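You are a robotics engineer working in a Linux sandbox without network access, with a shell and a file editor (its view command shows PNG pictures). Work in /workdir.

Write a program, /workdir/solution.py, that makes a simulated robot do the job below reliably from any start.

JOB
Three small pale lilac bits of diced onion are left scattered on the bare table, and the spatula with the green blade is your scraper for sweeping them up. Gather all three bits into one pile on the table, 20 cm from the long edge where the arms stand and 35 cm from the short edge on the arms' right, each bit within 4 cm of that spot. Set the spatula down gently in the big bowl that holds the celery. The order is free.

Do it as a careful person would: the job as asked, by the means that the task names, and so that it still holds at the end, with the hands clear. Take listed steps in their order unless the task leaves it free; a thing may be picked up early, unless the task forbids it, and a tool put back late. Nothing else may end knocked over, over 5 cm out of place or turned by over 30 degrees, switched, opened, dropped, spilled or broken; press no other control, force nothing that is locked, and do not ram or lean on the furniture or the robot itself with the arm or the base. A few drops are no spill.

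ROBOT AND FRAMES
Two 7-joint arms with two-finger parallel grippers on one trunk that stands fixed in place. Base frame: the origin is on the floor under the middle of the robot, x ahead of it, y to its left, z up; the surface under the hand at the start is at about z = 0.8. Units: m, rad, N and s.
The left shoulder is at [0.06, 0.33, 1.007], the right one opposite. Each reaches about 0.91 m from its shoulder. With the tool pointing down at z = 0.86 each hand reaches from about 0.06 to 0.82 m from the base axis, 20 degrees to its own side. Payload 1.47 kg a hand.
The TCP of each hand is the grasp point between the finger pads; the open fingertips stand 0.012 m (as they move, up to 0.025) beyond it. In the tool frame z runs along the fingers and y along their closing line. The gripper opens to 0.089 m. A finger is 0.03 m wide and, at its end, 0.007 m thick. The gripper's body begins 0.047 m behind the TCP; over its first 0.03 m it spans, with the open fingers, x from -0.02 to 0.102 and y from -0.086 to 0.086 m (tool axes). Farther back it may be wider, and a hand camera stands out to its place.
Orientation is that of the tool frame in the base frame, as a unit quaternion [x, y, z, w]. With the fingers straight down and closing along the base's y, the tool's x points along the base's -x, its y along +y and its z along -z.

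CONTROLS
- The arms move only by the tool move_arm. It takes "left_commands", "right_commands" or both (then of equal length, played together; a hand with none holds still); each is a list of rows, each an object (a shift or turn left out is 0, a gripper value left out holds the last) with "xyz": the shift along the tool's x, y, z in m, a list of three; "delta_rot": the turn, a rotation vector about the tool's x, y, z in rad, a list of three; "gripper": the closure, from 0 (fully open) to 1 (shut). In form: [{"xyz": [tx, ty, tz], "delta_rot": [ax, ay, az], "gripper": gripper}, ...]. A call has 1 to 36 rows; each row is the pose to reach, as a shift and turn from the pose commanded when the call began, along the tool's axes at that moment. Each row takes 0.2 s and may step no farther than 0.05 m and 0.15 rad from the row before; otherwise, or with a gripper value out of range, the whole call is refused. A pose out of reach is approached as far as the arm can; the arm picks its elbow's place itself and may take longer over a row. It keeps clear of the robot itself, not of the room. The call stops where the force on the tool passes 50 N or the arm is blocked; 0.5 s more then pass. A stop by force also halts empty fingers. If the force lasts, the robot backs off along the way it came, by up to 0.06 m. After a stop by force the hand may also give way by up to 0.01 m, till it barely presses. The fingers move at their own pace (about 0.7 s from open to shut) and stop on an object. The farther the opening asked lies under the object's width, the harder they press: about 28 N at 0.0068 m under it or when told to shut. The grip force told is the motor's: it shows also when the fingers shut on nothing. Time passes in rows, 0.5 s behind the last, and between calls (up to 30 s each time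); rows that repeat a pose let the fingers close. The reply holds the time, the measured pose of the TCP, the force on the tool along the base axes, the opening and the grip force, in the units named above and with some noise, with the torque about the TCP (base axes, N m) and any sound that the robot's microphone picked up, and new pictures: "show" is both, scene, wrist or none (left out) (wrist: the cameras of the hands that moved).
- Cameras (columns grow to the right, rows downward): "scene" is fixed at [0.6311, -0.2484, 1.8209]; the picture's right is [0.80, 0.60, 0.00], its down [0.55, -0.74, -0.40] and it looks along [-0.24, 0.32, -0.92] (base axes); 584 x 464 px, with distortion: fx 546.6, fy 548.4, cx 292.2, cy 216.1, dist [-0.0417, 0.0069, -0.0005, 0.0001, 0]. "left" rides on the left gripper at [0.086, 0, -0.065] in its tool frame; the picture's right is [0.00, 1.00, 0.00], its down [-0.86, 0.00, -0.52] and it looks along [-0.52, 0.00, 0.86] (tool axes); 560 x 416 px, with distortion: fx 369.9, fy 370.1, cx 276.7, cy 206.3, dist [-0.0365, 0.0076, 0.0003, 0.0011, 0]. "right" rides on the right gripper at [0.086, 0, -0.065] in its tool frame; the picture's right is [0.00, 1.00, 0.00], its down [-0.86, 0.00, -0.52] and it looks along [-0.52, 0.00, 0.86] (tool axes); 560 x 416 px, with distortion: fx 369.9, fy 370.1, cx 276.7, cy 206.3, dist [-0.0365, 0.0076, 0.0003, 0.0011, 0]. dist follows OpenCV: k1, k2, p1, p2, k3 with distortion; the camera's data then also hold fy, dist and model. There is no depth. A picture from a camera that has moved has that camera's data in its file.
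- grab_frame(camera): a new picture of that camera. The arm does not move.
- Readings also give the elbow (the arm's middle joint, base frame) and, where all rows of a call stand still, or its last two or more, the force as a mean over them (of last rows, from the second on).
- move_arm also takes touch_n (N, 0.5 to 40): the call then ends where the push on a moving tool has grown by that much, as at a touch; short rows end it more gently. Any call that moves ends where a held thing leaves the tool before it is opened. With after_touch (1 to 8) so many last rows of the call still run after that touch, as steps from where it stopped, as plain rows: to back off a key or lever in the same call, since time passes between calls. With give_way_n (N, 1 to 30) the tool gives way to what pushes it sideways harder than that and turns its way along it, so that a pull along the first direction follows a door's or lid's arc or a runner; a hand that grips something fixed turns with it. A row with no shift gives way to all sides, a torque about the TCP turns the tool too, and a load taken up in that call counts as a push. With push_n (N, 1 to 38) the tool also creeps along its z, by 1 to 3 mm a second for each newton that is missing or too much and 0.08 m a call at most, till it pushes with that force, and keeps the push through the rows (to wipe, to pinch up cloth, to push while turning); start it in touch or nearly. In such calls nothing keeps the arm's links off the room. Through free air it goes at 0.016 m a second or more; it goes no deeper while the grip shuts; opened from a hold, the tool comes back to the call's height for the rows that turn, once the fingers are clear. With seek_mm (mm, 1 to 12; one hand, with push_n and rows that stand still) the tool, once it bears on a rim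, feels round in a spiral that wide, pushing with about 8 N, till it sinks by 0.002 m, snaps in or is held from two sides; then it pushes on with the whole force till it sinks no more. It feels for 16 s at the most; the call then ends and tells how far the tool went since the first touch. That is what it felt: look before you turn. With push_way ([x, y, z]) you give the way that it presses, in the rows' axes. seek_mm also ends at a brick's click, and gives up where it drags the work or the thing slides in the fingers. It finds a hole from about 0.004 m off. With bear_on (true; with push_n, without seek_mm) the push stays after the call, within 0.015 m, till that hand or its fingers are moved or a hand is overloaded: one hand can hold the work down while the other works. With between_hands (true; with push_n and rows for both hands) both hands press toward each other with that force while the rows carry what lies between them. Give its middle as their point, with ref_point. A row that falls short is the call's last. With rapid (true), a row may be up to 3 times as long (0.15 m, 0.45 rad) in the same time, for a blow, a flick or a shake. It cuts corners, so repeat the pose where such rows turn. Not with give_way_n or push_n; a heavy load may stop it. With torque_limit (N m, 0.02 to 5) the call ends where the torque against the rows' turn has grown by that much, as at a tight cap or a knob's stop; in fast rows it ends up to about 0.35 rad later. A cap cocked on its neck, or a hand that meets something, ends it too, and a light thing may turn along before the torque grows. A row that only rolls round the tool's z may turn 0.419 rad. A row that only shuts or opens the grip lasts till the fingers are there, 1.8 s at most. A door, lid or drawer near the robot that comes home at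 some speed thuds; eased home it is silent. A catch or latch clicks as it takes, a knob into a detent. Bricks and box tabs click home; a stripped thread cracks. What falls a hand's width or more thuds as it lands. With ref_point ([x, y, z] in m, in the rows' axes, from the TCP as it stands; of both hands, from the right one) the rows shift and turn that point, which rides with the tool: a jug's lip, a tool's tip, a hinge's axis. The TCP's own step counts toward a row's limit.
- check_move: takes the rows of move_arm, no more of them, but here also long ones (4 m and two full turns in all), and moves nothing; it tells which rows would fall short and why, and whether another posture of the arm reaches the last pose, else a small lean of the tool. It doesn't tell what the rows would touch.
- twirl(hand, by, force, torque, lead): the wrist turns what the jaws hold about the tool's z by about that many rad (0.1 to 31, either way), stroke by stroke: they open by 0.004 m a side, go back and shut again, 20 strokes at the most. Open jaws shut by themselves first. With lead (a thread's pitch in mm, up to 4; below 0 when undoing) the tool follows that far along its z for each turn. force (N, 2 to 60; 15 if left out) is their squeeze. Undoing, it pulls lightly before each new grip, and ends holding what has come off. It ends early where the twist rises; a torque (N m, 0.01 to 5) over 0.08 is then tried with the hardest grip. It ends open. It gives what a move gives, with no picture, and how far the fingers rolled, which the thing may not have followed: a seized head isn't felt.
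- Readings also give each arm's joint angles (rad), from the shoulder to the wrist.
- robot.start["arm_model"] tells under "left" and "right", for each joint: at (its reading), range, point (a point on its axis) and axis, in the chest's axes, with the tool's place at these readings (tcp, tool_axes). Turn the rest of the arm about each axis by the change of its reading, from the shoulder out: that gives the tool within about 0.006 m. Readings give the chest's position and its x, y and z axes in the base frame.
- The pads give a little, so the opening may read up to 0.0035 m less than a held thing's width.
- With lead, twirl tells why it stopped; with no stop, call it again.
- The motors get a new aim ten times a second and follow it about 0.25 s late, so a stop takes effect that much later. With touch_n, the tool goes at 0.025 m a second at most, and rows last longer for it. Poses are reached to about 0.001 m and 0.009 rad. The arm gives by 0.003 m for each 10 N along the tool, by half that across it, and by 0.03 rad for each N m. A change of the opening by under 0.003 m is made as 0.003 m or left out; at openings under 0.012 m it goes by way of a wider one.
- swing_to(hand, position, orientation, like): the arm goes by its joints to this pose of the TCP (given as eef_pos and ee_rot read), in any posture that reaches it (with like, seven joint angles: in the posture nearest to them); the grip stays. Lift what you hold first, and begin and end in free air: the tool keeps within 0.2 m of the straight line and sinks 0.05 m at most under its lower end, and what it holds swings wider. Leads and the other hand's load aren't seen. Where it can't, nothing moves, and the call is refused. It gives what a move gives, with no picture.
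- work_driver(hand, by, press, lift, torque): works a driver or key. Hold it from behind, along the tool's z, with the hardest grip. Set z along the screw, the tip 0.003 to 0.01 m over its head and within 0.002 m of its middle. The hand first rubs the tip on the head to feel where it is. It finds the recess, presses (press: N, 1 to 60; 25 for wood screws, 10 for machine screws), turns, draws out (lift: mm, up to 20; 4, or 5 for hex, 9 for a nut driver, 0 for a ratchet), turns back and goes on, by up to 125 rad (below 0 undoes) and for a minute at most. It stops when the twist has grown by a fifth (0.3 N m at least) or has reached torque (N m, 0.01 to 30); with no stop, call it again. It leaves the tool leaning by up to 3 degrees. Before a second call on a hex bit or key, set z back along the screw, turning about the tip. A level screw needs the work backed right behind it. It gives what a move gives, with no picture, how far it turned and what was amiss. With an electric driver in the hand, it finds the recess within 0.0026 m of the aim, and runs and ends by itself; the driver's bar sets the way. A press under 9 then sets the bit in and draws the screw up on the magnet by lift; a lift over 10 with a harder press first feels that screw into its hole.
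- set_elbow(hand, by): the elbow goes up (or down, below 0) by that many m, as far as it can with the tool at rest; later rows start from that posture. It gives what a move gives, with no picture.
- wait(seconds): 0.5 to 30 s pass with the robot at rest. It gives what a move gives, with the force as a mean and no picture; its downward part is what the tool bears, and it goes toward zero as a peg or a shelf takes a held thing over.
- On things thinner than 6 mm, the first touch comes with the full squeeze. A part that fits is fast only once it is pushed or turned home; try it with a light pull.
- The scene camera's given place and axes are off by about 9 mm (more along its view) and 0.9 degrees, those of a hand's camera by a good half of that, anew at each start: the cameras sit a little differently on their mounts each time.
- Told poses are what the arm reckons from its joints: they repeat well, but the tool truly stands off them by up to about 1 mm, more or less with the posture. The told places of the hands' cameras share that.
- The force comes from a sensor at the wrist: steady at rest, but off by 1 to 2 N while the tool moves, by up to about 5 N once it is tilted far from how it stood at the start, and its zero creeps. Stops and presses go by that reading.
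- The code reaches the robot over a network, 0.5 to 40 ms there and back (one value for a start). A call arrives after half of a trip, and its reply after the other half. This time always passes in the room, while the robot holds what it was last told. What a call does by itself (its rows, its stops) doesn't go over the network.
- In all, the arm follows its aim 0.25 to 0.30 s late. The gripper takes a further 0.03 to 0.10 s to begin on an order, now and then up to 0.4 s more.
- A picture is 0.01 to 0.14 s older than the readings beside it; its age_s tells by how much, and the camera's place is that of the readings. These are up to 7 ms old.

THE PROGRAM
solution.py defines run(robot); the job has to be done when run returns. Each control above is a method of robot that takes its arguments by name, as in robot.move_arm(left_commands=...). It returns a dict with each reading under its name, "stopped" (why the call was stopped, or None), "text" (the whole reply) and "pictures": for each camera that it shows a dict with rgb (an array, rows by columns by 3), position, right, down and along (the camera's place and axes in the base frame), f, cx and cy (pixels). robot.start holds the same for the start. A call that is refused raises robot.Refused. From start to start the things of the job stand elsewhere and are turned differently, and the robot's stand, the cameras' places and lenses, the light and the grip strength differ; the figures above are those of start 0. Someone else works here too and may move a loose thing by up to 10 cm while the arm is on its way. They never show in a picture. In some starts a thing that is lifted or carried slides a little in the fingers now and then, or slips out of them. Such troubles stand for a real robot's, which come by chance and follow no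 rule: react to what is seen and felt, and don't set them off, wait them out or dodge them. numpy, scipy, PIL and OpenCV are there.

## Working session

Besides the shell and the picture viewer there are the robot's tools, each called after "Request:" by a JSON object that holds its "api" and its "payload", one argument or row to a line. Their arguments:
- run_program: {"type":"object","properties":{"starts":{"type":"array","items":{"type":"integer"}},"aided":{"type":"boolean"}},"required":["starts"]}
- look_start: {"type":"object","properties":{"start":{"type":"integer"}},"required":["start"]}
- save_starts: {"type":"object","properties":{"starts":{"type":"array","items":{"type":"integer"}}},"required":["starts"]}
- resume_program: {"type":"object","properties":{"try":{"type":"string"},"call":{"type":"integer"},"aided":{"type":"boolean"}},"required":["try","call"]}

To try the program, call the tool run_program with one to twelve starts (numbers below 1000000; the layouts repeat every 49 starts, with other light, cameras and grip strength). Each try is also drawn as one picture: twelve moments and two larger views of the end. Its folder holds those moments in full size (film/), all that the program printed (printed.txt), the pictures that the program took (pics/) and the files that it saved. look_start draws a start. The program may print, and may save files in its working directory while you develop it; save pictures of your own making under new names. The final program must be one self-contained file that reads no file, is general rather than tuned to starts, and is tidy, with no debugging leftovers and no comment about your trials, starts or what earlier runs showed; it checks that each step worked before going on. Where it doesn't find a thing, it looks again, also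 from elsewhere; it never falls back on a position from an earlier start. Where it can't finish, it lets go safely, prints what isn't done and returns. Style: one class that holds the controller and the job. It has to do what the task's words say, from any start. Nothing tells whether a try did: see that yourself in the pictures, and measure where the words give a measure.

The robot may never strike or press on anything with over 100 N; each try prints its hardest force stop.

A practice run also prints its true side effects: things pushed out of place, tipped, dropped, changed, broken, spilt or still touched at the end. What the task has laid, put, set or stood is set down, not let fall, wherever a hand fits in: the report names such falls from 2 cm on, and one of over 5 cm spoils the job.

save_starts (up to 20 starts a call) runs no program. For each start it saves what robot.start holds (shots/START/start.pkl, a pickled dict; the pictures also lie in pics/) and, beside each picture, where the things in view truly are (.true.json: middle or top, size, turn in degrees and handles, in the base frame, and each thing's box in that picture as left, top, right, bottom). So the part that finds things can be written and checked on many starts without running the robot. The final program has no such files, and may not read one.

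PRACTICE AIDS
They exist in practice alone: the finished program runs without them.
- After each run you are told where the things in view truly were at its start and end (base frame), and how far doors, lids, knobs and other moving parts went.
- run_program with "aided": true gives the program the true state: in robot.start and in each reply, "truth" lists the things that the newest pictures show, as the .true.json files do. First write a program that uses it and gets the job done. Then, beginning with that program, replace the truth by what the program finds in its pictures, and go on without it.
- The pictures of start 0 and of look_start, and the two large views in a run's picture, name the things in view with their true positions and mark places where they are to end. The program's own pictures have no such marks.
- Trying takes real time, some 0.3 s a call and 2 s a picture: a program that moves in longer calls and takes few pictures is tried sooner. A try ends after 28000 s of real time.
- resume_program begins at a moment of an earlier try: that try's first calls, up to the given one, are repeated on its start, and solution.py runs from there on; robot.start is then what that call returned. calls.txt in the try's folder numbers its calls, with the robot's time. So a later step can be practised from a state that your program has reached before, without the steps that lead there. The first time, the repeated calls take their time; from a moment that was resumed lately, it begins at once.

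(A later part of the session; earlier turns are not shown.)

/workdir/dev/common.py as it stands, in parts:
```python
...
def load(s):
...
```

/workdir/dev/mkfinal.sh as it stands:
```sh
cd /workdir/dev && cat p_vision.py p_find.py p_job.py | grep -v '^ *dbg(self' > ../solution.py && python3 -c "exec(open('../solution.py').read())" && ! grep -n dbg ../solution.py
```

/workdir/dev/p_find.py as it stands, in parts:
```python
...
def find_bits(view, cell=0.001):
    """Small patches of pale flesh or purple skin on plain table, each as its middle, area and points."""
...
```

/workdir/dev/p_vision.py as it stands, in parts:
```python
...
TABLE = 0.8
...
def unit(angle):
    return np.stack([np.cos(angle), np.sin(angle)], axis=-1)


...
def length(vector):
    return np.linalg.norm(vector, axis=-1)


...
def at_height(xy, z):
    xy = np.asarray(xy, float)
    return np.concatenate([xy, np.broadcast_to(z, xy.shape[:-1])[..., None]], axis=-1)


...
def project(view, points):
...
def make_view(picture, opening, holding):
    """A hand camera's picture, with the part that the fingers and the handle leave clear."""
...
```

```bash
cd /workdir/dev; cat > endm.py <<'EOF'
import sys,glob,json,cv2,numpy as np
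exec(open('p_vision.py').read()+open('p_find.py').read())
run=sys.argv[1]; bowls=dict((int(a.split(':')[0]),np.array(eval(a.split(':')[1]))) for a in sys.argv[2:])
tiles=[]
for s,b in bowls.items():
    js=sorted(glob.glob('/workdir/runs/%s_start%d/pics/*.json'%(run,s)),key=lambda p:int(p.split('/')[-1].split('_')[0]))
    js=[j for j in js if 'true' not in j]
    ims=[cv2.imread(j[:-5]+'.png')[...,::-1].copy() for j in js[-2:]]
    v={k:(np.array(x) if isinstance(x,list) else x) for k,x in json.load(open(js[-1])).items()}; v['rgb']=ims[1]
    v=make_view(v,0.045,False); goal=b+[-0.361,-0.265]
    bits=[x for x in find_bits(v)]
    print(s,'area',round(sum(x['area'] for x in bits)*1e6),'farthest outline %.3f'%max(length(x['points']-goal).max() for x in bits))
    u,w=project(v,at_height(goal+0.04*unit(np.linspace(0,2*np.pi,60)),TABLE))
    cv2.polylines(ims[1],[np.column_stack([u,w]).astype(np.int32)],True,(0,255,0),1)
    cu,cw=int(u.mean()),int(w.mean())
    crop=cv2.getRectSubPix(ims[1],(208,208),(cu,cw))
    t=np.hstack([cv2.resize(ims[0],(280,208),interpolation=cv2.INTER_AREA),crop]).copy()
    cv2.putText(t,str(s),(3,15),0,0.55,(255,255,0),2); tiles.append(t)
while len(tiles)%3: tiles.append(tiles[0]*0)
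cv2.imwrite('v.png',np.vstack([np.hstack(tiles[i:i+3]) for i in range(0,len(tiles),3)])[...,::-1])
EOF
python3 endm.py 031 112:.771,.155 113:.771,.205 114:.771,.155 115:.771,.205 116:.721,.105 117:.721,.105 118:.721,.155 119:.721,.205 120:.771,.155 121:.721,.155 122:.721,.105 123:.771,.155
```

```text
112 area 395 farthest outline 0.027
113 area 447 farthest outline 0.027
114 area 437 farthest outline 0.027
115 area 425 farthest outline 0.023
116 area 387 farthest outline 0.019
117 area 410 farthest outline 0.024
118 area 435 farthest outline 0.028
119 area 372 farthest outline 0.030
120 area 443 farthest outline 0.027
121 area 369 farthest outline 0.031
122 area 381 farthest outline 0.024
123 area 419 farthest outline 0.023
```

View /workdir/dev/v.png

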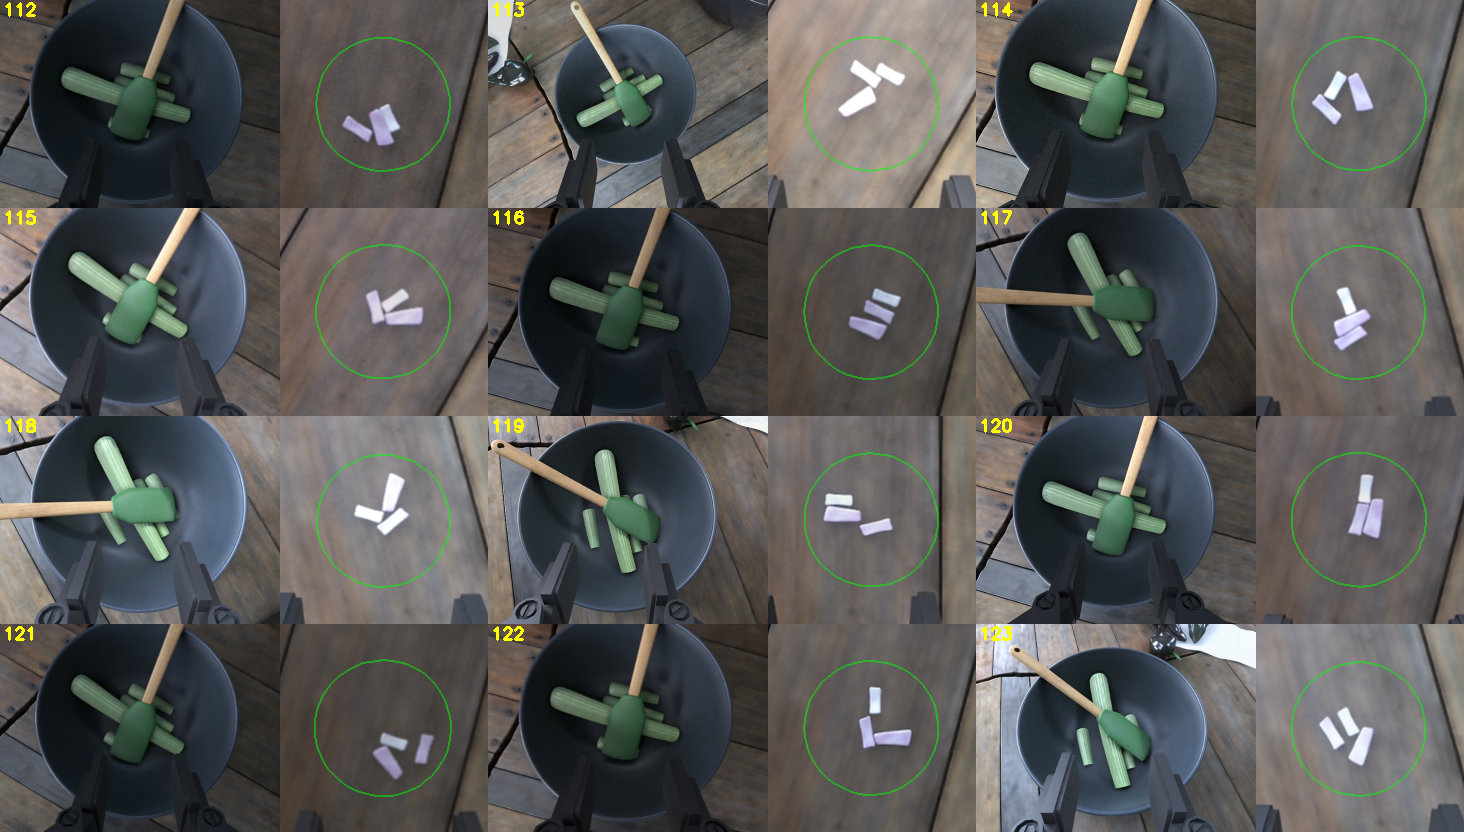

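Request:
{"api": "run_program", "payload": {
  "starts": [124,125,126,127,128,129,130,131,132,133,134,135]
}}

```text
start 124: the program ran to its end; ended at 295 s after 196 calls; force stops 0; side effects: none; picture: runs/032_start124/film.png
truly, at the start (base frame, m): silicone spatula middle [0.401, 0.233, 0.806], turned 25.0 degrees; onion piece middle [0.269, 0.121, 0.801], turned -177.0 degrees; onion piece middle [0.316, -0.025, 0.802], turned -79.0 degrees; enamel bowl middle [0.721, 0.105, 0.849], turned -90.0 degrees
truly, at the end (base frame, m): silicone spatula middle [0.676, 0.13, 0.869], turned -30.0 degrees; enamel bowl middle [0.721, 0.105, 0.849], turned -90.0 degrees

start 125: the program ran to its end; ended at 189 s after 140 calls; force stops 0; side effects: none; picture: runs/032_start125/film.png
truly, at the start (base frame, m): silicone spatula middle [0.471, 0.303, 0.806], turned 144.0 degrees; onion piece middle [0.466, 0.018, 0.801], turned 103.0 degrees; onion piece middle [0.578, -0.049, 0.801], turned -47.0 degrees; onion piece middle [0.607, -0.008, 0.802], turned -101.0 degrees; enamel bowl middle [0.771, 0.205, 0.849], turned -90.0 degrees
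truly, at the end (base frame, m): silicone spatula middle [0.826, 0.204, 0.873], turned -179.0 degrees; plank table top [0.77, 0.51, 0.8], turned -90.0 degrees; onion piece middle [0.423, -0.067, 0.802], turned -42.0 degrees; enamel bowl middle [0.771, 0.205, 0.849], turned -90.0 degrees

start 126: the program ran to its end; ended at 207 s after 140 calls; force stops 0; side effects: none; picture: runs/032_start126/film.png
truly, at the start (base frame, m): silicone spatula middle [0.419, 0.122, 0.806], turned 64.0 degrees; onion piece middle [0.298, 0.162, 0.801], turned -17.0 degrees; plank table top [0.72, 0.46, 0.8], turned -90.0 degrees; onion piece middle [0.379, -0.415, 0.801], turned -24.0 degrees; onion piece middle [0.465, -0.171, 0.802], turned -71.0 degrees; enamel bowl middle [0.721, 0.155, 0.849], turned -90.0 degrees
truly, at the end (base frame, m): silicone spatula middle [0.684, 0.185, 0.866], turned -32.0 degrees; onion piece middle [0.369, -0.097, 0.801], turned -1.0 degrees; plank table top [0.72, 0.46, 0.8], turned -90.0 degrees; onion piece middle [0.35, -0.119, 0.801], turned 28.0 degrees; onion piece middle [0.352, -0.105, 0.802], turned -95.0 degrees; enamel bowl middle [0.721, 0.155, 0.849], turned -90.0 degrees

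start 127: the program ran to its end; ended at 302 s after 213 calls; force stops 0; side effects: none; picture: runs/032_start127/film.png
truly, at the start (base frame, m): silicone spatula middle [0.246, 0.302, 0.806], turned 119.0 degrees; onion piece middle [0.29, 0.106, 0.801], turned 166.0 degrees; plank table top [0.72, 0.46, 0.8], turned -90.0 degrees; onion piece middle [0.213, -0.307, 0.801], turned -98.0 degrees; onion piece middle [0.531, -0.227, 0.802], turned -91.0 degrees; enamel bowl middle [0.721, 0.155, 0.849], turned -90.0 degrees
truly, at the end (base frame, m): silicone spatula middle [0.773, 0.166, 0.872], turned -164.0 degrees; onion piece middle [0.37, -0.094, 0.801], turned -166.0 degrees; plank table top [0.72, 0.46, 0.8], turned -90.0 degrees; onion piece middle [0.349, -0.107, 0.801], turned -158.0 degrees; onion piece middle [0.37, -0.114, 0.802], turned -84.0 degrees; enamel bowl middle [0.721, 0.155, 0.849], turned -90.0 degrees

start 128: the program ran to its end; ended at 210 s after 141 calls; force stops 0; side effects: none; picture: runs/032_start128/film.png
truly, at the start (base frame, m): silicone spatula middle [0.449, 0.265, 0.806], turned -143.0 degrees; onion piece middle [0.49, -0.046, 0.801], turned -38.0 degrees; plank table top [0.72, 0.46, 0.8], turned -90.0 degrees; onion piece middle [0.565, -0.318, 0.801], turned -12.0 degrees; onion piece middle [0.54, -0.016, 0.802], turned 107.0 degrees; enamel bowl middle [0.721, 0.155, 0.849], turned -90.0 degrees
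truly, at the end (base frame, m): silicone spatula middle [0.67, 0.178, 0.871], turned -26.0 degrees; onion piece middle [0.344, -0.106, 0.801], turned -88.0 degrees; plank table top [0.72, 0.46, 0.8], turned -90.0 degrees; onion piece middle [0.356, -0.12, 0.801], turned -25.0 degrees; onion piece middle [0.361, -0.107, 0.802], turned 141.0 degrees; enamel bowl middle [0.721, 0.156, 0.849], turned -90.0 degrees

start 129: the program ran to its end; ended at 527 s after 373 calls; force stops 0; side effects: none; picture: runs/032_start129/film.png
truly, at the start (base frame, m): silicone spatula middle [0.533, 0.302, 0.806], turned -179.0 degrees; plank table top [0.77, 0.41, 0.8], turned -90.0 degrees; onion piece middle [0.52, 0.04, 0.802], turned 38.0 degrees; enamel bowl middle [0.771, 0.105, 0.849], turned -90.0 degrees
truly, at the end (base frame, m): silicone spatula middle [0.819, 0.095, 0.87], turned 174.0 degrees; plank table top [0.77, 0.41, 0.8], turned -90.0 degrees; enamel bowl middle [0.771, 0.105, 0.849], turned -90.0 degrees; wooden spoon middle [0.35, 0.9, 0.808], turned -90.0 degrees
Trouble: the spatula slipped out of the fingers
Trouble: the spatula slipped out of the fingers

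start 130: the program ran to its end; ended at 211 s after 146 calls; force stops 0; side effects: none; picture: runs/032_start130/film.png
truly, at the start (base frame, m): silicone spatula middle [0.29, 0.213, 0.806], turned 89.0 degrees; onion piece middle [0.516, 0.021, 0.801], turned -23.0 degrees; plank table top [0.72, 0.51, 0.8], turned -90.0 degrees; onion piece middle [0.47, -0.205, 0.801], turned -37.0 degrees; onion piece middle [0.546, 0.029, 0.802], turned 153.0 degrees; enamel bowl middle [0.721, 0.205, 0.849], turned -90.0 degrees
truly, at the end (base frame, m): silicone spatula middle [0.686, 0.241, 0.867], turned -38.0 degrees; onion piece middle [0.352, -0.045, 0.801], turned -6.0 degrees; plank table top [0.72, 0.51, 0.8], turned -90.0 degrees; onion piece middle [0.351, -0.064, 0.801], turned -31.0 degrees; onion piece middle [0.371, -0.058, 0.802], turned 135.0 degrees; enamel bowl middle [0.721, 0.205, 0.849], turned -90.0 degrees

start 131: the program ran to its end; ended at 206 s after 139 calls; force stops 0; side effects: none; picture: runs/032_start131/film.png
truly, at the start (base frame, m): silicone spatula middle [0.319, 0.114, 0.806], turned 62.0 degrees; plank table top [0.72, 0.51, 0.8], turned -90.0 degrees; onion piece middle [0.551, -0.191, 0.801], turned 59.0 degrees; onion piece middle [0.591, 0.006, 0.802], turned 13.0 degrees; enamel bowl middle [0.721, 0.205, 0.849], turned -90.0 degrees
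truly, at the end (base frame, m): silicone spatula middle [0.688, 0.241, 0.868], turned -37.0 degrees; onion piece middle [0.358, -0.049, 0.801], turned 33.0 degrees; plank table top [0.72, 0.51, 0.8], turned -90.0 degrees; onion piece middle [0.357, -0.075, 0.801], turned 73.0 degrees; onion piece middle [0.367, -0.058, 0.802], turned 46.0 degrees; enamel bowl middle [0.721, 0.205, 0.849], turned -90.0 degrees

start 132: the program ran to its end; ended at 221 s after 143 calls; force stops 0; side effects: none; picture: runs/032_start132/film.png
truly, at the start (base frame, m): silicone spatula middle [0.485, 0.237, 0.806], turned -69.0 degrees; plank table top [0.72, 0.41, 0.8], turned -90.0 degrees; onion piece middle [0.453, -0.312, 0.801], turned -81.0 degrees; onion piece middle [0.375, -0.04, 0.802], turned -3.0 degrees; enamel bowl middle [0.721, 0.105, 0.849], turned -90.0 degrees
truly, at the end (base frame, m): silicone spatula middle [0.676, 0.134, 0.869], turned -29.0 degrees; onion piece middle [0.354, -0.158, 0.801], turned -113.0 degrees; plank table top [0.72, 0.41, 0.8], turned -90.0 degrees; onion piece middle [0.361, -0.168, 0.801], turned -128.0 degrees; onion piece middle [0.373, -0.155, 0.802], turned 32.0 degrees; enamel bowl middle [0.721, 0.105, 0.849], turned -90.0 degrees; wooden spoon middle [0.3, 0.9, 0.808], turned -90.0 degrees

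start 133: the program ran to its end; ended at 272 s after 185 calls; force stops 0; side effects: none; picture: runs/032_start133/film.png
truly, at the start (base frame, m): silicone spatula middle [0.622, 0.323, 0.806], turned -143.0 degrees; onion piece middle [0.424, 0.03, 0.801], turned -157.0 degrees; plank table top [0.82, 0.36, 0.8], turned -90.0 degrees; onion piece middle [0.299, -0.408, 0.801], turned 96.0 degrees; onion piece middle [0.502, -0.087, 0.802], turned -134.0 degrees; enamel bowl middle [0.821, 0.055, 0.849], turned -90.0 degrees
truly, at the end (base frame, m): silicone spatula middle [0.778, 0.013, 0.87], turned 28.0 degrees; plank table top [0.82, 0.36, 0.8], turned -90.0 degrees; onion piece middle [0.462, -0.209, 0.802], turned -174.0 degrees; enamel bowl middle [0.821, 0.055, 0.849], turned -90.0 degrees

start 134: the program ran to its end; ended at 320 s after 204 calls; force stops 0; side effects: none; picture: runs/032_start134/film.png
truly, at the start (base frame, m): silicone spatula middle [0.41, 0.013, 0.806], turned 43.0 degrees; plank table top [0.72, 0.41, 0.8], turned -90.0 degrees; onion piece middle [0.313, -0.468, 0.801], turned -84.0 degrees; onion piece middle [0.712, -0.07, 0.802], turned -143.0 degrees; enamel bowl middle [0.721, 0.105, 0.849], turned -90.0 degrees
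truly, at the end (base frame, m): silicone spatula middle [0.781, 0.104, 0.875], turned -179.0 degrees; onion piece middle [0.364, -0.156, 0.802], turned -130.0 degrees; enamel bowl middle [0.721, 0.105, 0.849], turned -90.0 degrees

start 135: the program ran to its end; ended at 217 s after 148 calls; force stops 0; side effects: none; picture: runs/032_start135/film.png
truly, at the start (base frame, m): silicone spatula middle [0.343, 0.207, 0.806], turned 62.0 degrees; onion piece middle [0.377, -0.012, 0.801], turned 115.0 degrees; plank table top [0.72, 0.46, 0.8], turned -90.0 degrees; onion piece middle [0.471, -0.258, 0.801], turned -164.0 degrees; onion piece middle [0.371, -0.199, 0.802], turned 163.0 degrees; enamel bowl middle [0.721, 0.155, 0.849], turned -90.0 degrees
truly, at the end (base frame, m): silicone spatula middle [0.682, 0.181, 0.866], turned -29.0 degrees; onion piece middle [0.37, -0.103, 0.801], turned 153.0 degrees; plank table top [0.72, 0.46, 0.8], turned -90.0 degrees; onion piece middle [0.357, -0.115, 0.801], turned -69.0 degrees; onion piece middle [0.349, -0.103, 0.802], turned -133.0 degrees; enamel bowl middle [0.721, 0.155, 0.849], turned -90.0 degrees
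```

```bash
cd /workdir/dev; python3 endm.py 032 124:.721,.105 125:.771,.205 126:.721,.155 127:.721,.155 128:.721,.155 129:.771,.105 130:.721,.205 131:.721,.205 132:.721,.105 133:.821,.055 134:.721,.105 135:.721,.155
```

```text
124 area 399 farthest outline 0.023
125 area 412 farthest outline 0.027
126 area 416 farthest outline 0.028
127 area 370 farthest outline 0.025
128 area 384 farthest outline 0.023
129 area 413 farthest outline 0.025
130 area 404 farthest outline 0.022
131 area 381 farthest outline 0.023
132 area 413 farthest outline 0.029
133 area 374 farthest outline 0.029
134 area 431 farthest outline 0.029
135 area 391 farthest outline 0.024
```

View /workdir/dev/v.png

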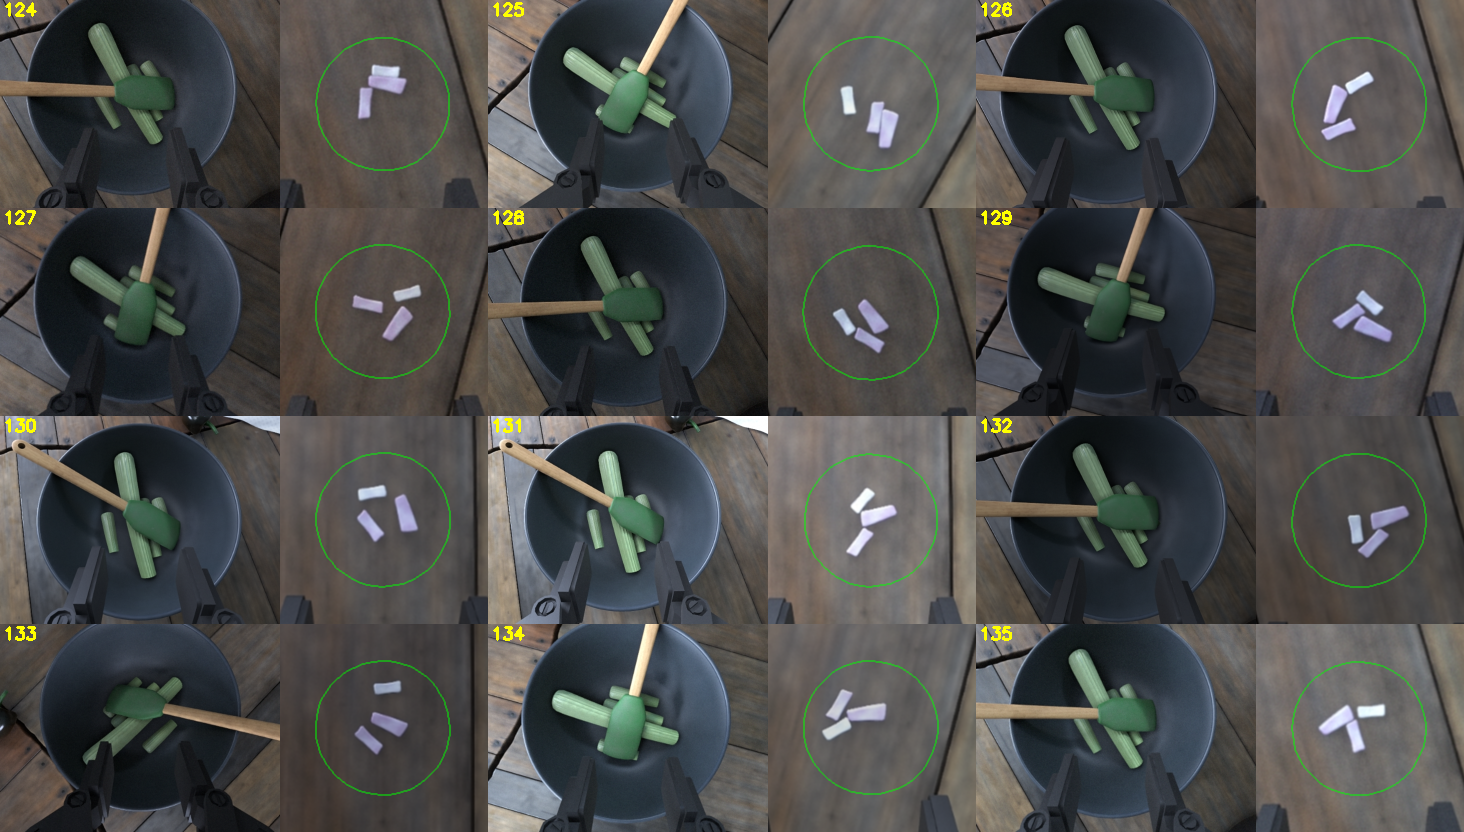

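Request:
{"api": "run_program", "payload": {
  "starts": [136,137,138,139,140,141,142,143,144,145,146,147]
}}

```text
start 136: the program ran to its end; ended at 254 s after 175 calls; force stops 0; side effects: none; picture: runs/033_start136/film.png
truly, at the start (base frame, m): silicone spatula middle [0.552, 0.27, 0.806], turned -84.0 degrees; onion piece middle [0.324, -0.163, 0.801], turned -171.0 degrees; plank table top [0.77, 0.46, 0.8], turned -90.0 degrees; onion piece middle [0.396, -0.398, 0.801], turned 126.0 degrees; onion piece middle [0.652, -0.15, 0.802], turned -173.0 degrees; enamel bowl middle [0.771, 0.155, 0.849], turned -90.0 degrees
truly, at the end (base frame, m): silicone spatula middle [0.741, 0.205, 0.871], turned -45.0 degrees; onion piece middle [0.411, -0.1, 0.801], turned -160.0 degrees; plank table top [0.77, 0.46, 0.8], turned -90.0 degrees; onion piece middle [0.424, -0.098, 0.802], turned -96.0 degrees; enamel bowl middle [0.771, 0.155, 0.849], turned -90.0 degrees

start 137: the program ran to its end; ended at 189 s after 131 calls; force stops 0; side effects: none; picture: runs/033_start137/film.png
truly, at the start (base frame, m): silicone spatula middle [0.286, 0.365, 0.806], turned 162.0 degrees; onion piece middle [0.576, 0.012, 0.802], turned 174.0 degrees; enamel bowl middle [0.721, 0.205, 0.849], turned -90.0 degrees
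truly, at the end (base frame, m): silicone spatula middle [0.775, 0.201, 0.872], turned -180.0 degrees; enamel bowl middle [0.721, 0.205, 0.849], turned -90.0 degrees

start 138: the program ran to its end; ended at 198 s after 130 calls; force stops 0; side effects: none; picture: runs/033_start138/film.png
truly, at the start (base frame, m): silicone spatula middle [0.373, 0.296, 0.806], turned -22.0 degrees; onion piece middle [0.545, 0.005, 0.801], turned 34.0 degrees; plank table top [0.72, 0.46, 0.8], turned -90.0 degrees; onion piece middle [0.355, -0.301, 0.801], turned -72.0 degrees; onion piece middle [0.617, -0.12, 0.802], turned 47.0 degrees; enamel bowl middle [0.721, 0.155, 0.849], turned -90.0 degrees
truly, at the end (base frame, m): silicone spatula middle [0.677, 0.183, 0.869], turned -28.0 degrees; onion piece middle [0.35, -0.101, 0.801], turned 48.0 degrees; plank table top [0.72, 0.46, 0.8], turned -90.0 degrees; onion piece middle [0.344, -0.12, 0.801], turned -57.0 degrees; onion piece middle [0.363, -0.105, 0.802], turned 19.0 degrees; enamel bowl middle [0.721, 0.155, 0.849], turned -90.0 degrees

start 139: the program ran to its end; ended at 197 s after 137 calls; force stops 0; side effects: none; picture: runs/033_start139/film.png
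truly, at the start (base frame, m): silicone spatula middle [0.328, 0.253, 0.806], turned -146.0 degrees; onion piece middle [0.369, 0.072, 0.801], turned -123.0 degrees; plank table top [0.72, 0.41, 0.8], turned -90.0 degrees; onion piece middle [0.342, -0.434, 0.801], turned -127.0 degrees; onion piece middle [0.578, -0.053, 0.802], turned -58.0 degrees; enamel bowl middle [0.721, 0.105, 0.849], turned -90.0 degrees; celery stick middle [0.67, 0.105, 0.808], turned -92.0 degrees; celery stick middle [0.718, 0.117, 0.838], turned -92.0 degrees
truly, at the end (base frame, m): silicone spatula middle [0.677, 0.131, 0.868], turned -31.0 degrees; plank table top [0.72, 0.41, 0.8], turned -90.0 degrees; onion piece middle [0.347, -0.17, 0.801], turned -159.0 degrees; onion piece middle [0.367, -0.16, 0.802], turned -106.0 degrees; enamel bowl middle [0.721, 0.105, 0.849], turned -90.0 degrees

start 140: the program ran to its end; ended at 210 s after 143 calls; force stops 0; side effects: none; picture: runs/033_start140/film.png
truly, at the start (base frame, m): silicone spatula middle [0.416, 0.334, 0.806], turned 156.0 degrees; onion piece middle [0.249, -0.111, 0.801], turned 149.0 degrees; plank table top [0.72, 0.41, 0.8], turned -90.0 degrees; onion piece middle [0.286, -0.326, 0.801], turned 119.0 degrees; onion piece middle [0.374, -0.3, 0.802], turned -78.0 degrees; enamel bowl middle [0.721, 0.106, 0.849], turned -90.0 degrees
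truly, at the end (base frame, m): silicone spatula middle [0.771, 0.099, 0.871], turned 172.0 degrees; plank table top [0.72, 0.41, 0.8], turned -90.0 degrees; onion piece middle [0.365, -0.157, 0.802], turned -66.0 degrees; enamel bowl middle [0.721, 0.106, 0.849], turned -90.0 degrees; wooden spoon middle [0.3, 0.9, 0.808], turned -90.0 degrees

start 141: the program ran to its end; ended at 212 s after 140 calls; force stops 0; side effects: none; picture: runs/033_start141/film.png
truly, at the start (base frame, m): silicone spatula middle [0.369, 0.278, 0.806], turned 175.0 degrees; onion piece middle [0.278, 0.179, 0.801], turned -61.0 degrees; onion piece middle [0.572, -0.164, 0.801], turned 0.0 degrees; onion piece middle [0.44, -0.306, 0.802], turned -107.0 degrees; enamel bowl middle [0.721, 0.155, 0.849], turned -90.0 degrees
truly, at the end (base frame, m): silicone spatula middle [0.777, 0.121, 0.878], turned 154.0 degrees; onion piece middle [0.366, -0.101, 0.801], turned -70.0 degrees; onion piece middle [0.378, -0.116, 0.801], turned 2.0 degrees; onion piece middle [0.36, -0.114, 0.802], turned -102.0 degrees; enamel bowl middle [0.721, 0.155, 0.849], turned -90.0 degrees

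start 142: the program ran to its end; ended at 564 s after 398 calls; force stops 0; side effects: none; picture: runs/033_start142/film.png
truly, at the start (base frame, m): silicone spatula middle [0.336, 0.165, 0.806], turned 179.0 degrees; onion piece middle [0.33, 0.242, 0.801], turned 125.0 degrees; plank table top [0.72, 0.46, 0.8], turned -90.0 degrees; onion piece middle [0.601, -0.313, 0.801], turned 154.0 degrees; onion piece middle [0.44, -0.031, 0.802], turned 177.0 degrees; enamel bowl middle [0.721, 0.156, 0.849], turned -90.0 degrees
truly, at the end (base frame, m): silicone spatula middle [0.682, 0.184, 0.867], turned -29.0 degrees; onion piece middle [0.365, -0.102, 0.801], turned 170.0 degrees; plank table top [0.72, 0.46, 0.8], turned -90.0 degrees; onion piece middle [0.352, -0.125, 0.801], turned 155.0 degrees; onion piece middle [0.354, -0.108, 0.802], turned 175.0 degrees; enamel bowl middle [0.721, 0.156, 0.849], turned -90.0 degrees
Trouble: the spatula slipped out of the fingers
Trouble: the spatula slipped out of the fingers

start 143: the program ran to its end; ended at 201 s after 141 calls; force stops 0; side effects: none; picture: runs/033_start143/film.png
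truly, at the start (base frame, m): silicone spatula middle [0.419, 0.238, 0.806], turned 167.0 degrees; onion piece middle [0.588, 0.039, 0.801], turned -125.0 degrees; plank table top [0.77, 0.46, 0.8], turned -90.0 degrees; onion piece middle [0.626, -0.127, 0.801], turned 40.0 degrees; onion piece middle [0.478, -0.059, 0.802], turned 2.0 degrees; enamel bowl middle [0.771, 0.155, 0.849], turned -90.0 degrees
truly, at the end (base frame, m): silicone spatula middle [0.721, 0.126, 0.87], turned 19.0 degrees; onion piece middle [0.431, -0.124, 0.801], turned -47.0 degrees; plank table top [0.77, 0.46, 0.8], turned -90.0 degrees; onion piece middle [0.41, -0.12, 0.801], turned 29.0 degrees; onion piece middle [0.406, -0.107, 0.802], turned -3.0 degrees; enamel bowl middle [0.771, 0.155, 0.849], turned -90.0 degrees

start 144: the program ran to its end; ended at 983 s after 732 calls; force stops 0; side effects: none; picture: runs/033_start144/film.png
truly, at the start (base frame, m): silicone spatula middle [0.298, 0.228, 0.806], turned 88.0 degrees; plank table top [0.77, 0.51, 0.8], turned -90.0 degrees; onion piece middle [0.351, -0.256, 0.801], turned 148.0 degrees; onion piece middle [0.67, -0.245, 0.802], turned -171.0 degrees; enamel bowl middle [0.771, 0.205, 0.849], turned -90.0 degrees
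truly, at the end (base frame, m): silicone spatula middle [0.825, 0.203, 0.872], turned -180.0 degrees; plank table top [0.77, 0.51, 0.8], turned -90.0 degrees; onion piece middle [0.408, -0.068, 0.801], turned -177.0 degrees; onion piece middle [0.43, -0.067, 0.802], turned -160.0 degrees; enamel bowl middle [0.771, 0.205, 0.849], turned -90.0 degrees
Trouble: the spatula slipped out of the fingers
Trouble: the spatula slipped out of the fingers
Trouble: the blade caught on something
Trouble: the spatula slipped out of the fingers
Trouble: the spatula slipped out of the fingers
Trouble: the spatula slipped out of the fingers
Trouble: the spatula slipped out of the fingers
Trouble: the spatula slipped out of the fingers

start 145: the program ran to its end; ended at 209 s after 140 calls; force stops 0; side effects: none; picture: runs/033_start145/film.png
truly, at the start (base frame, m): silicone spatula middle [0.295, 0.097, 0.806], turned 129.0 degrees; onion piece middle [0.5, 0.01, 0.801], turned 109.0 degrees; plank table top [0.77, 0.46, 0.8], turned -90.0 degrees; onion piece middle [0.529, -0.343, 0.801], turned -120.0 degrees; onion piece middle [0.537, -0.044, 0.802], turned 54.0 degrees; enamel bowl middle [0.771, 0.155, 0.849], turned -90.0 degrees
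truly, at the end (base frame, m): silicone spatula middle [0.745, 0.205, 0.87], turned -51.0 degrees; plank table top [0.77, 0.46, 0.8], turned -90.0 degrees; onion piece middle [0.408, -0.123, 0.801], turned -128.0 degrees; onion piece middle [0.406, -0.103, 0.802], turned -19.0 degrees; enamel bowl middle [0.771, 0.155, 0.849], turned -90.0 degrees

start 146: the program ran to its end; ended at 186 s after 139 calls; force stops 0; side effects: none; picture: runs/033_start146/film.png
truly, at the start (base frame, m): silicone spatula middle [0.288, 0.085, 0.806], turned -150.0 degrees; onion piece middle [0.268, -0.174, 0.801], turned 95.0 degrees; plank table top [0.72, 0.41, 0.8], turned -90.0 degrees; onion piece middle [0.459, -0.188, 0.801], turned 4.0 degrees; onion piece middle [0.482, -0.122, 0.802], turned -73.0 degrees; enamel bowl middle [0.721, 0.105, 0.849], turned -90.0 degrees; celery stick middle [0.67, 0.105, 0.808], turned -92.0 degrees; celery stick middle [0.718, 0.117, 0.838], turned -92.0 degrees
truly, at the end (base frame, m): silicone spatula middle [0.777, 0.097, 0.874], turned 173.0 degrees; onion piece middle [0.347, -0.158, 0.801], turned 69.0 degrees; plank table top [0.72, 0.41, 0.8], turned -90.0 degrees; onion piece middle [0.358, -0.17, 0.801], turned -39.0 degrees; onion piece middle [0.365, -0.166, 0.802], turned -34.0 degrees; enamel bowl middle [0.721, 0.105, 0.849], turned -90.0 degrees; wooden spoon middle [0.3, 0.9, 0.808], turned -90.0 degrees

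start 147: the program ran to its end; ended at 259 s after 182 calls; force stops 0; side effects: none; picture: runs/033_start147/film.png
truly, at the start (base frame, m): silicone spatula middle [0.278, 0.121, 0.806], turned 173.0 degrees; onion piece middle [0.447, 0.069, 0.801], turned -105.0 degrees; plank table top [0.72, 0.46, 0.8], turned -90.0 degrees; onion piece middle [0.306, -0.307, 0.801], turned 81.0 degrees; onion piece middle [0.597, -0.152, 0.802], turned -179.0 degrees; enamel bowl middle [0.721, 0.155, 0.849], turned -90.0 degrees
truly, at the end (base frame, m): silicone spatula middle [0.66, 0.184, 0.876], turned -25.0 degrees; onion piece middle [0.343, -0.107, 0.801], turned -146.0 degrees; plank table top [0.72, 0.46, 0.8], turned -90.0 degrees; onion piece middle [0.348, -0.113, 0.801], turned 69.0 degrees; onion piece middle [0.37, -0.122, 0.802], turned -144.0 degrees; enamel bowl middle [0.721, 0.155, 0.849], turned -90.0 degrees
Trouble: the spatula slipped out of the fingers
```

```bash
cd /workdir/dev; python3 endm.py 033 136:.771,.155 137:.721,.205 138:.721,.155 139:.721,.105 140:.721,.105 141:.721,.155 142:.721,.155 143:.771,.155 144:.771,.205 145:.771,.155 146:.721,.105 147:.721,.155; cd ..; md5sum solution.py runs/033_start147/solution.py; grep -c slipped runs/03[123]_*/printed.txt | grep -v ':0'; cat runs/03[123]_*/printed.txt | sort | uniq -c
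```

```text
136 area 407 farthest outline 0.028
137 area 462 farthest outline 0.020
138 area 441 farthest outline 0.024
139 area 425 farthest outline 0.021
140 area 373 farthest outline 0.025
141 area 387 farthest outline 0.030
142 area 388 farthest outline 0.020
143 area 371 farthest outline 0.036
144 area 412 farthest outline 0.034
145 area 430 farthest outline 0.022
146 area 407 farthest outline 0.022
147 area 410 farthest outline 0.024
dbd863329ff05329701ac793e9455837  solution.py
dbd863329ff05329701ac793e9455837  runs/033_start147/solution.py
runs/031_start112/printed.txt:1
runs/031_start122/printed.txt:1
runs/032_start129/printed.txt:2
runs/033_start142/printed.txt:2
runs/033_start144/printed.txt:7
runs/033_start147/printed.txt:1
      1 Trouble: the blade caught on something
     14 Trouble: the spatula slipped out of the fingers
```

View /workdir/dev/v.png

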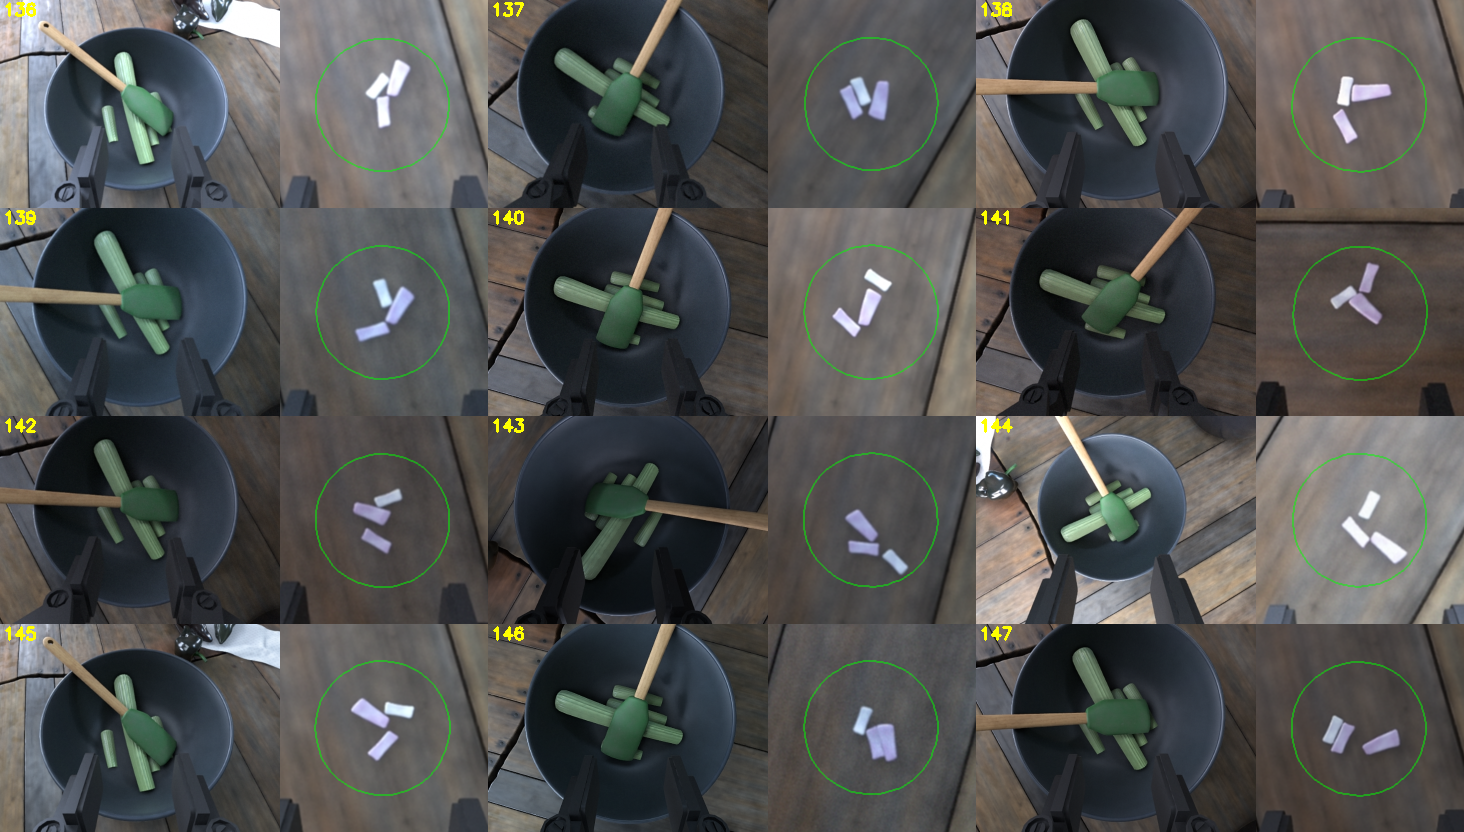

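View /workdir/runs/033_start144/film.png

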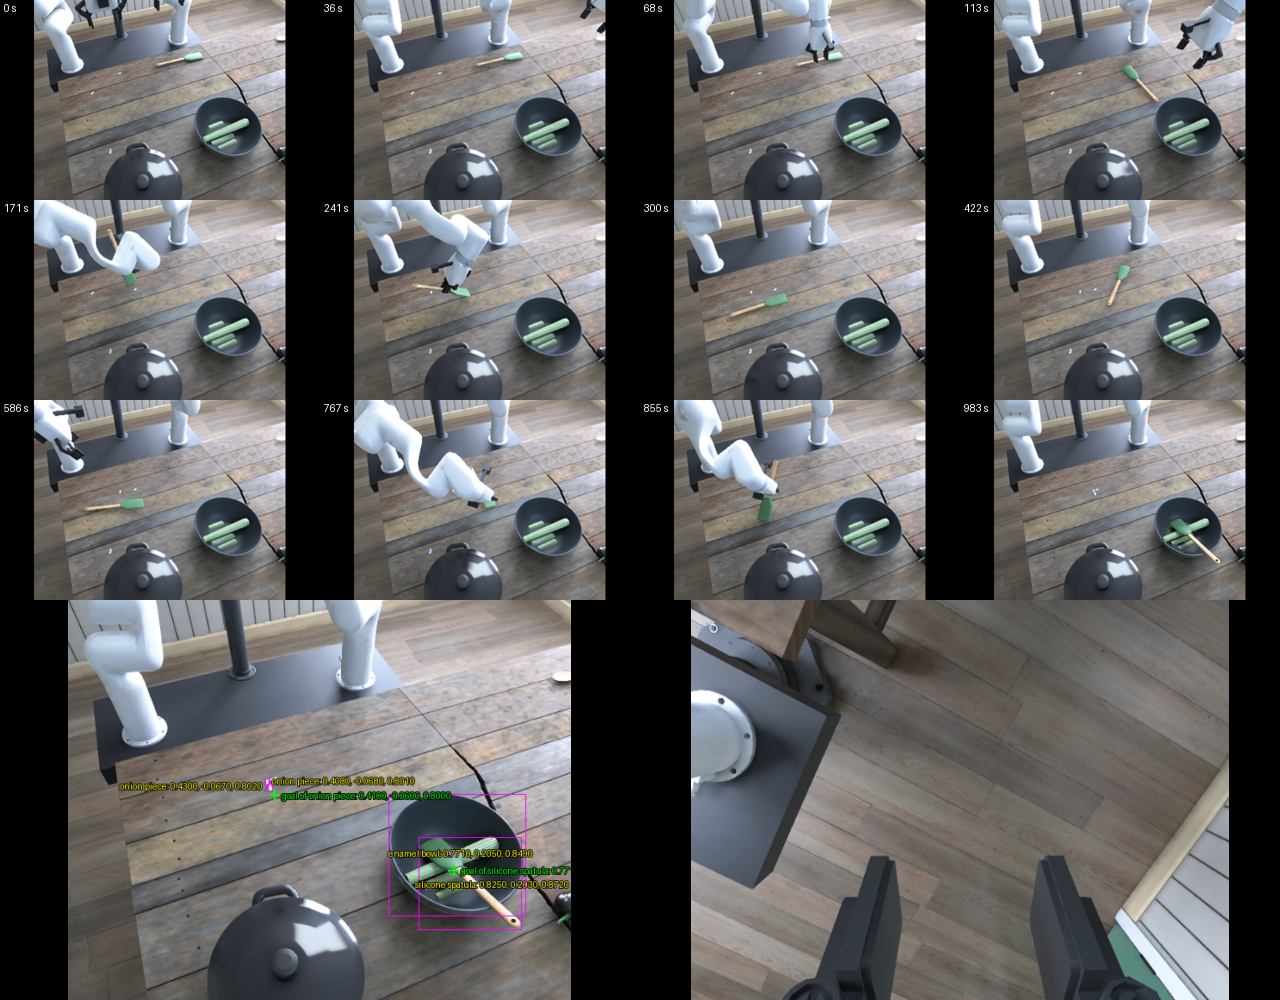

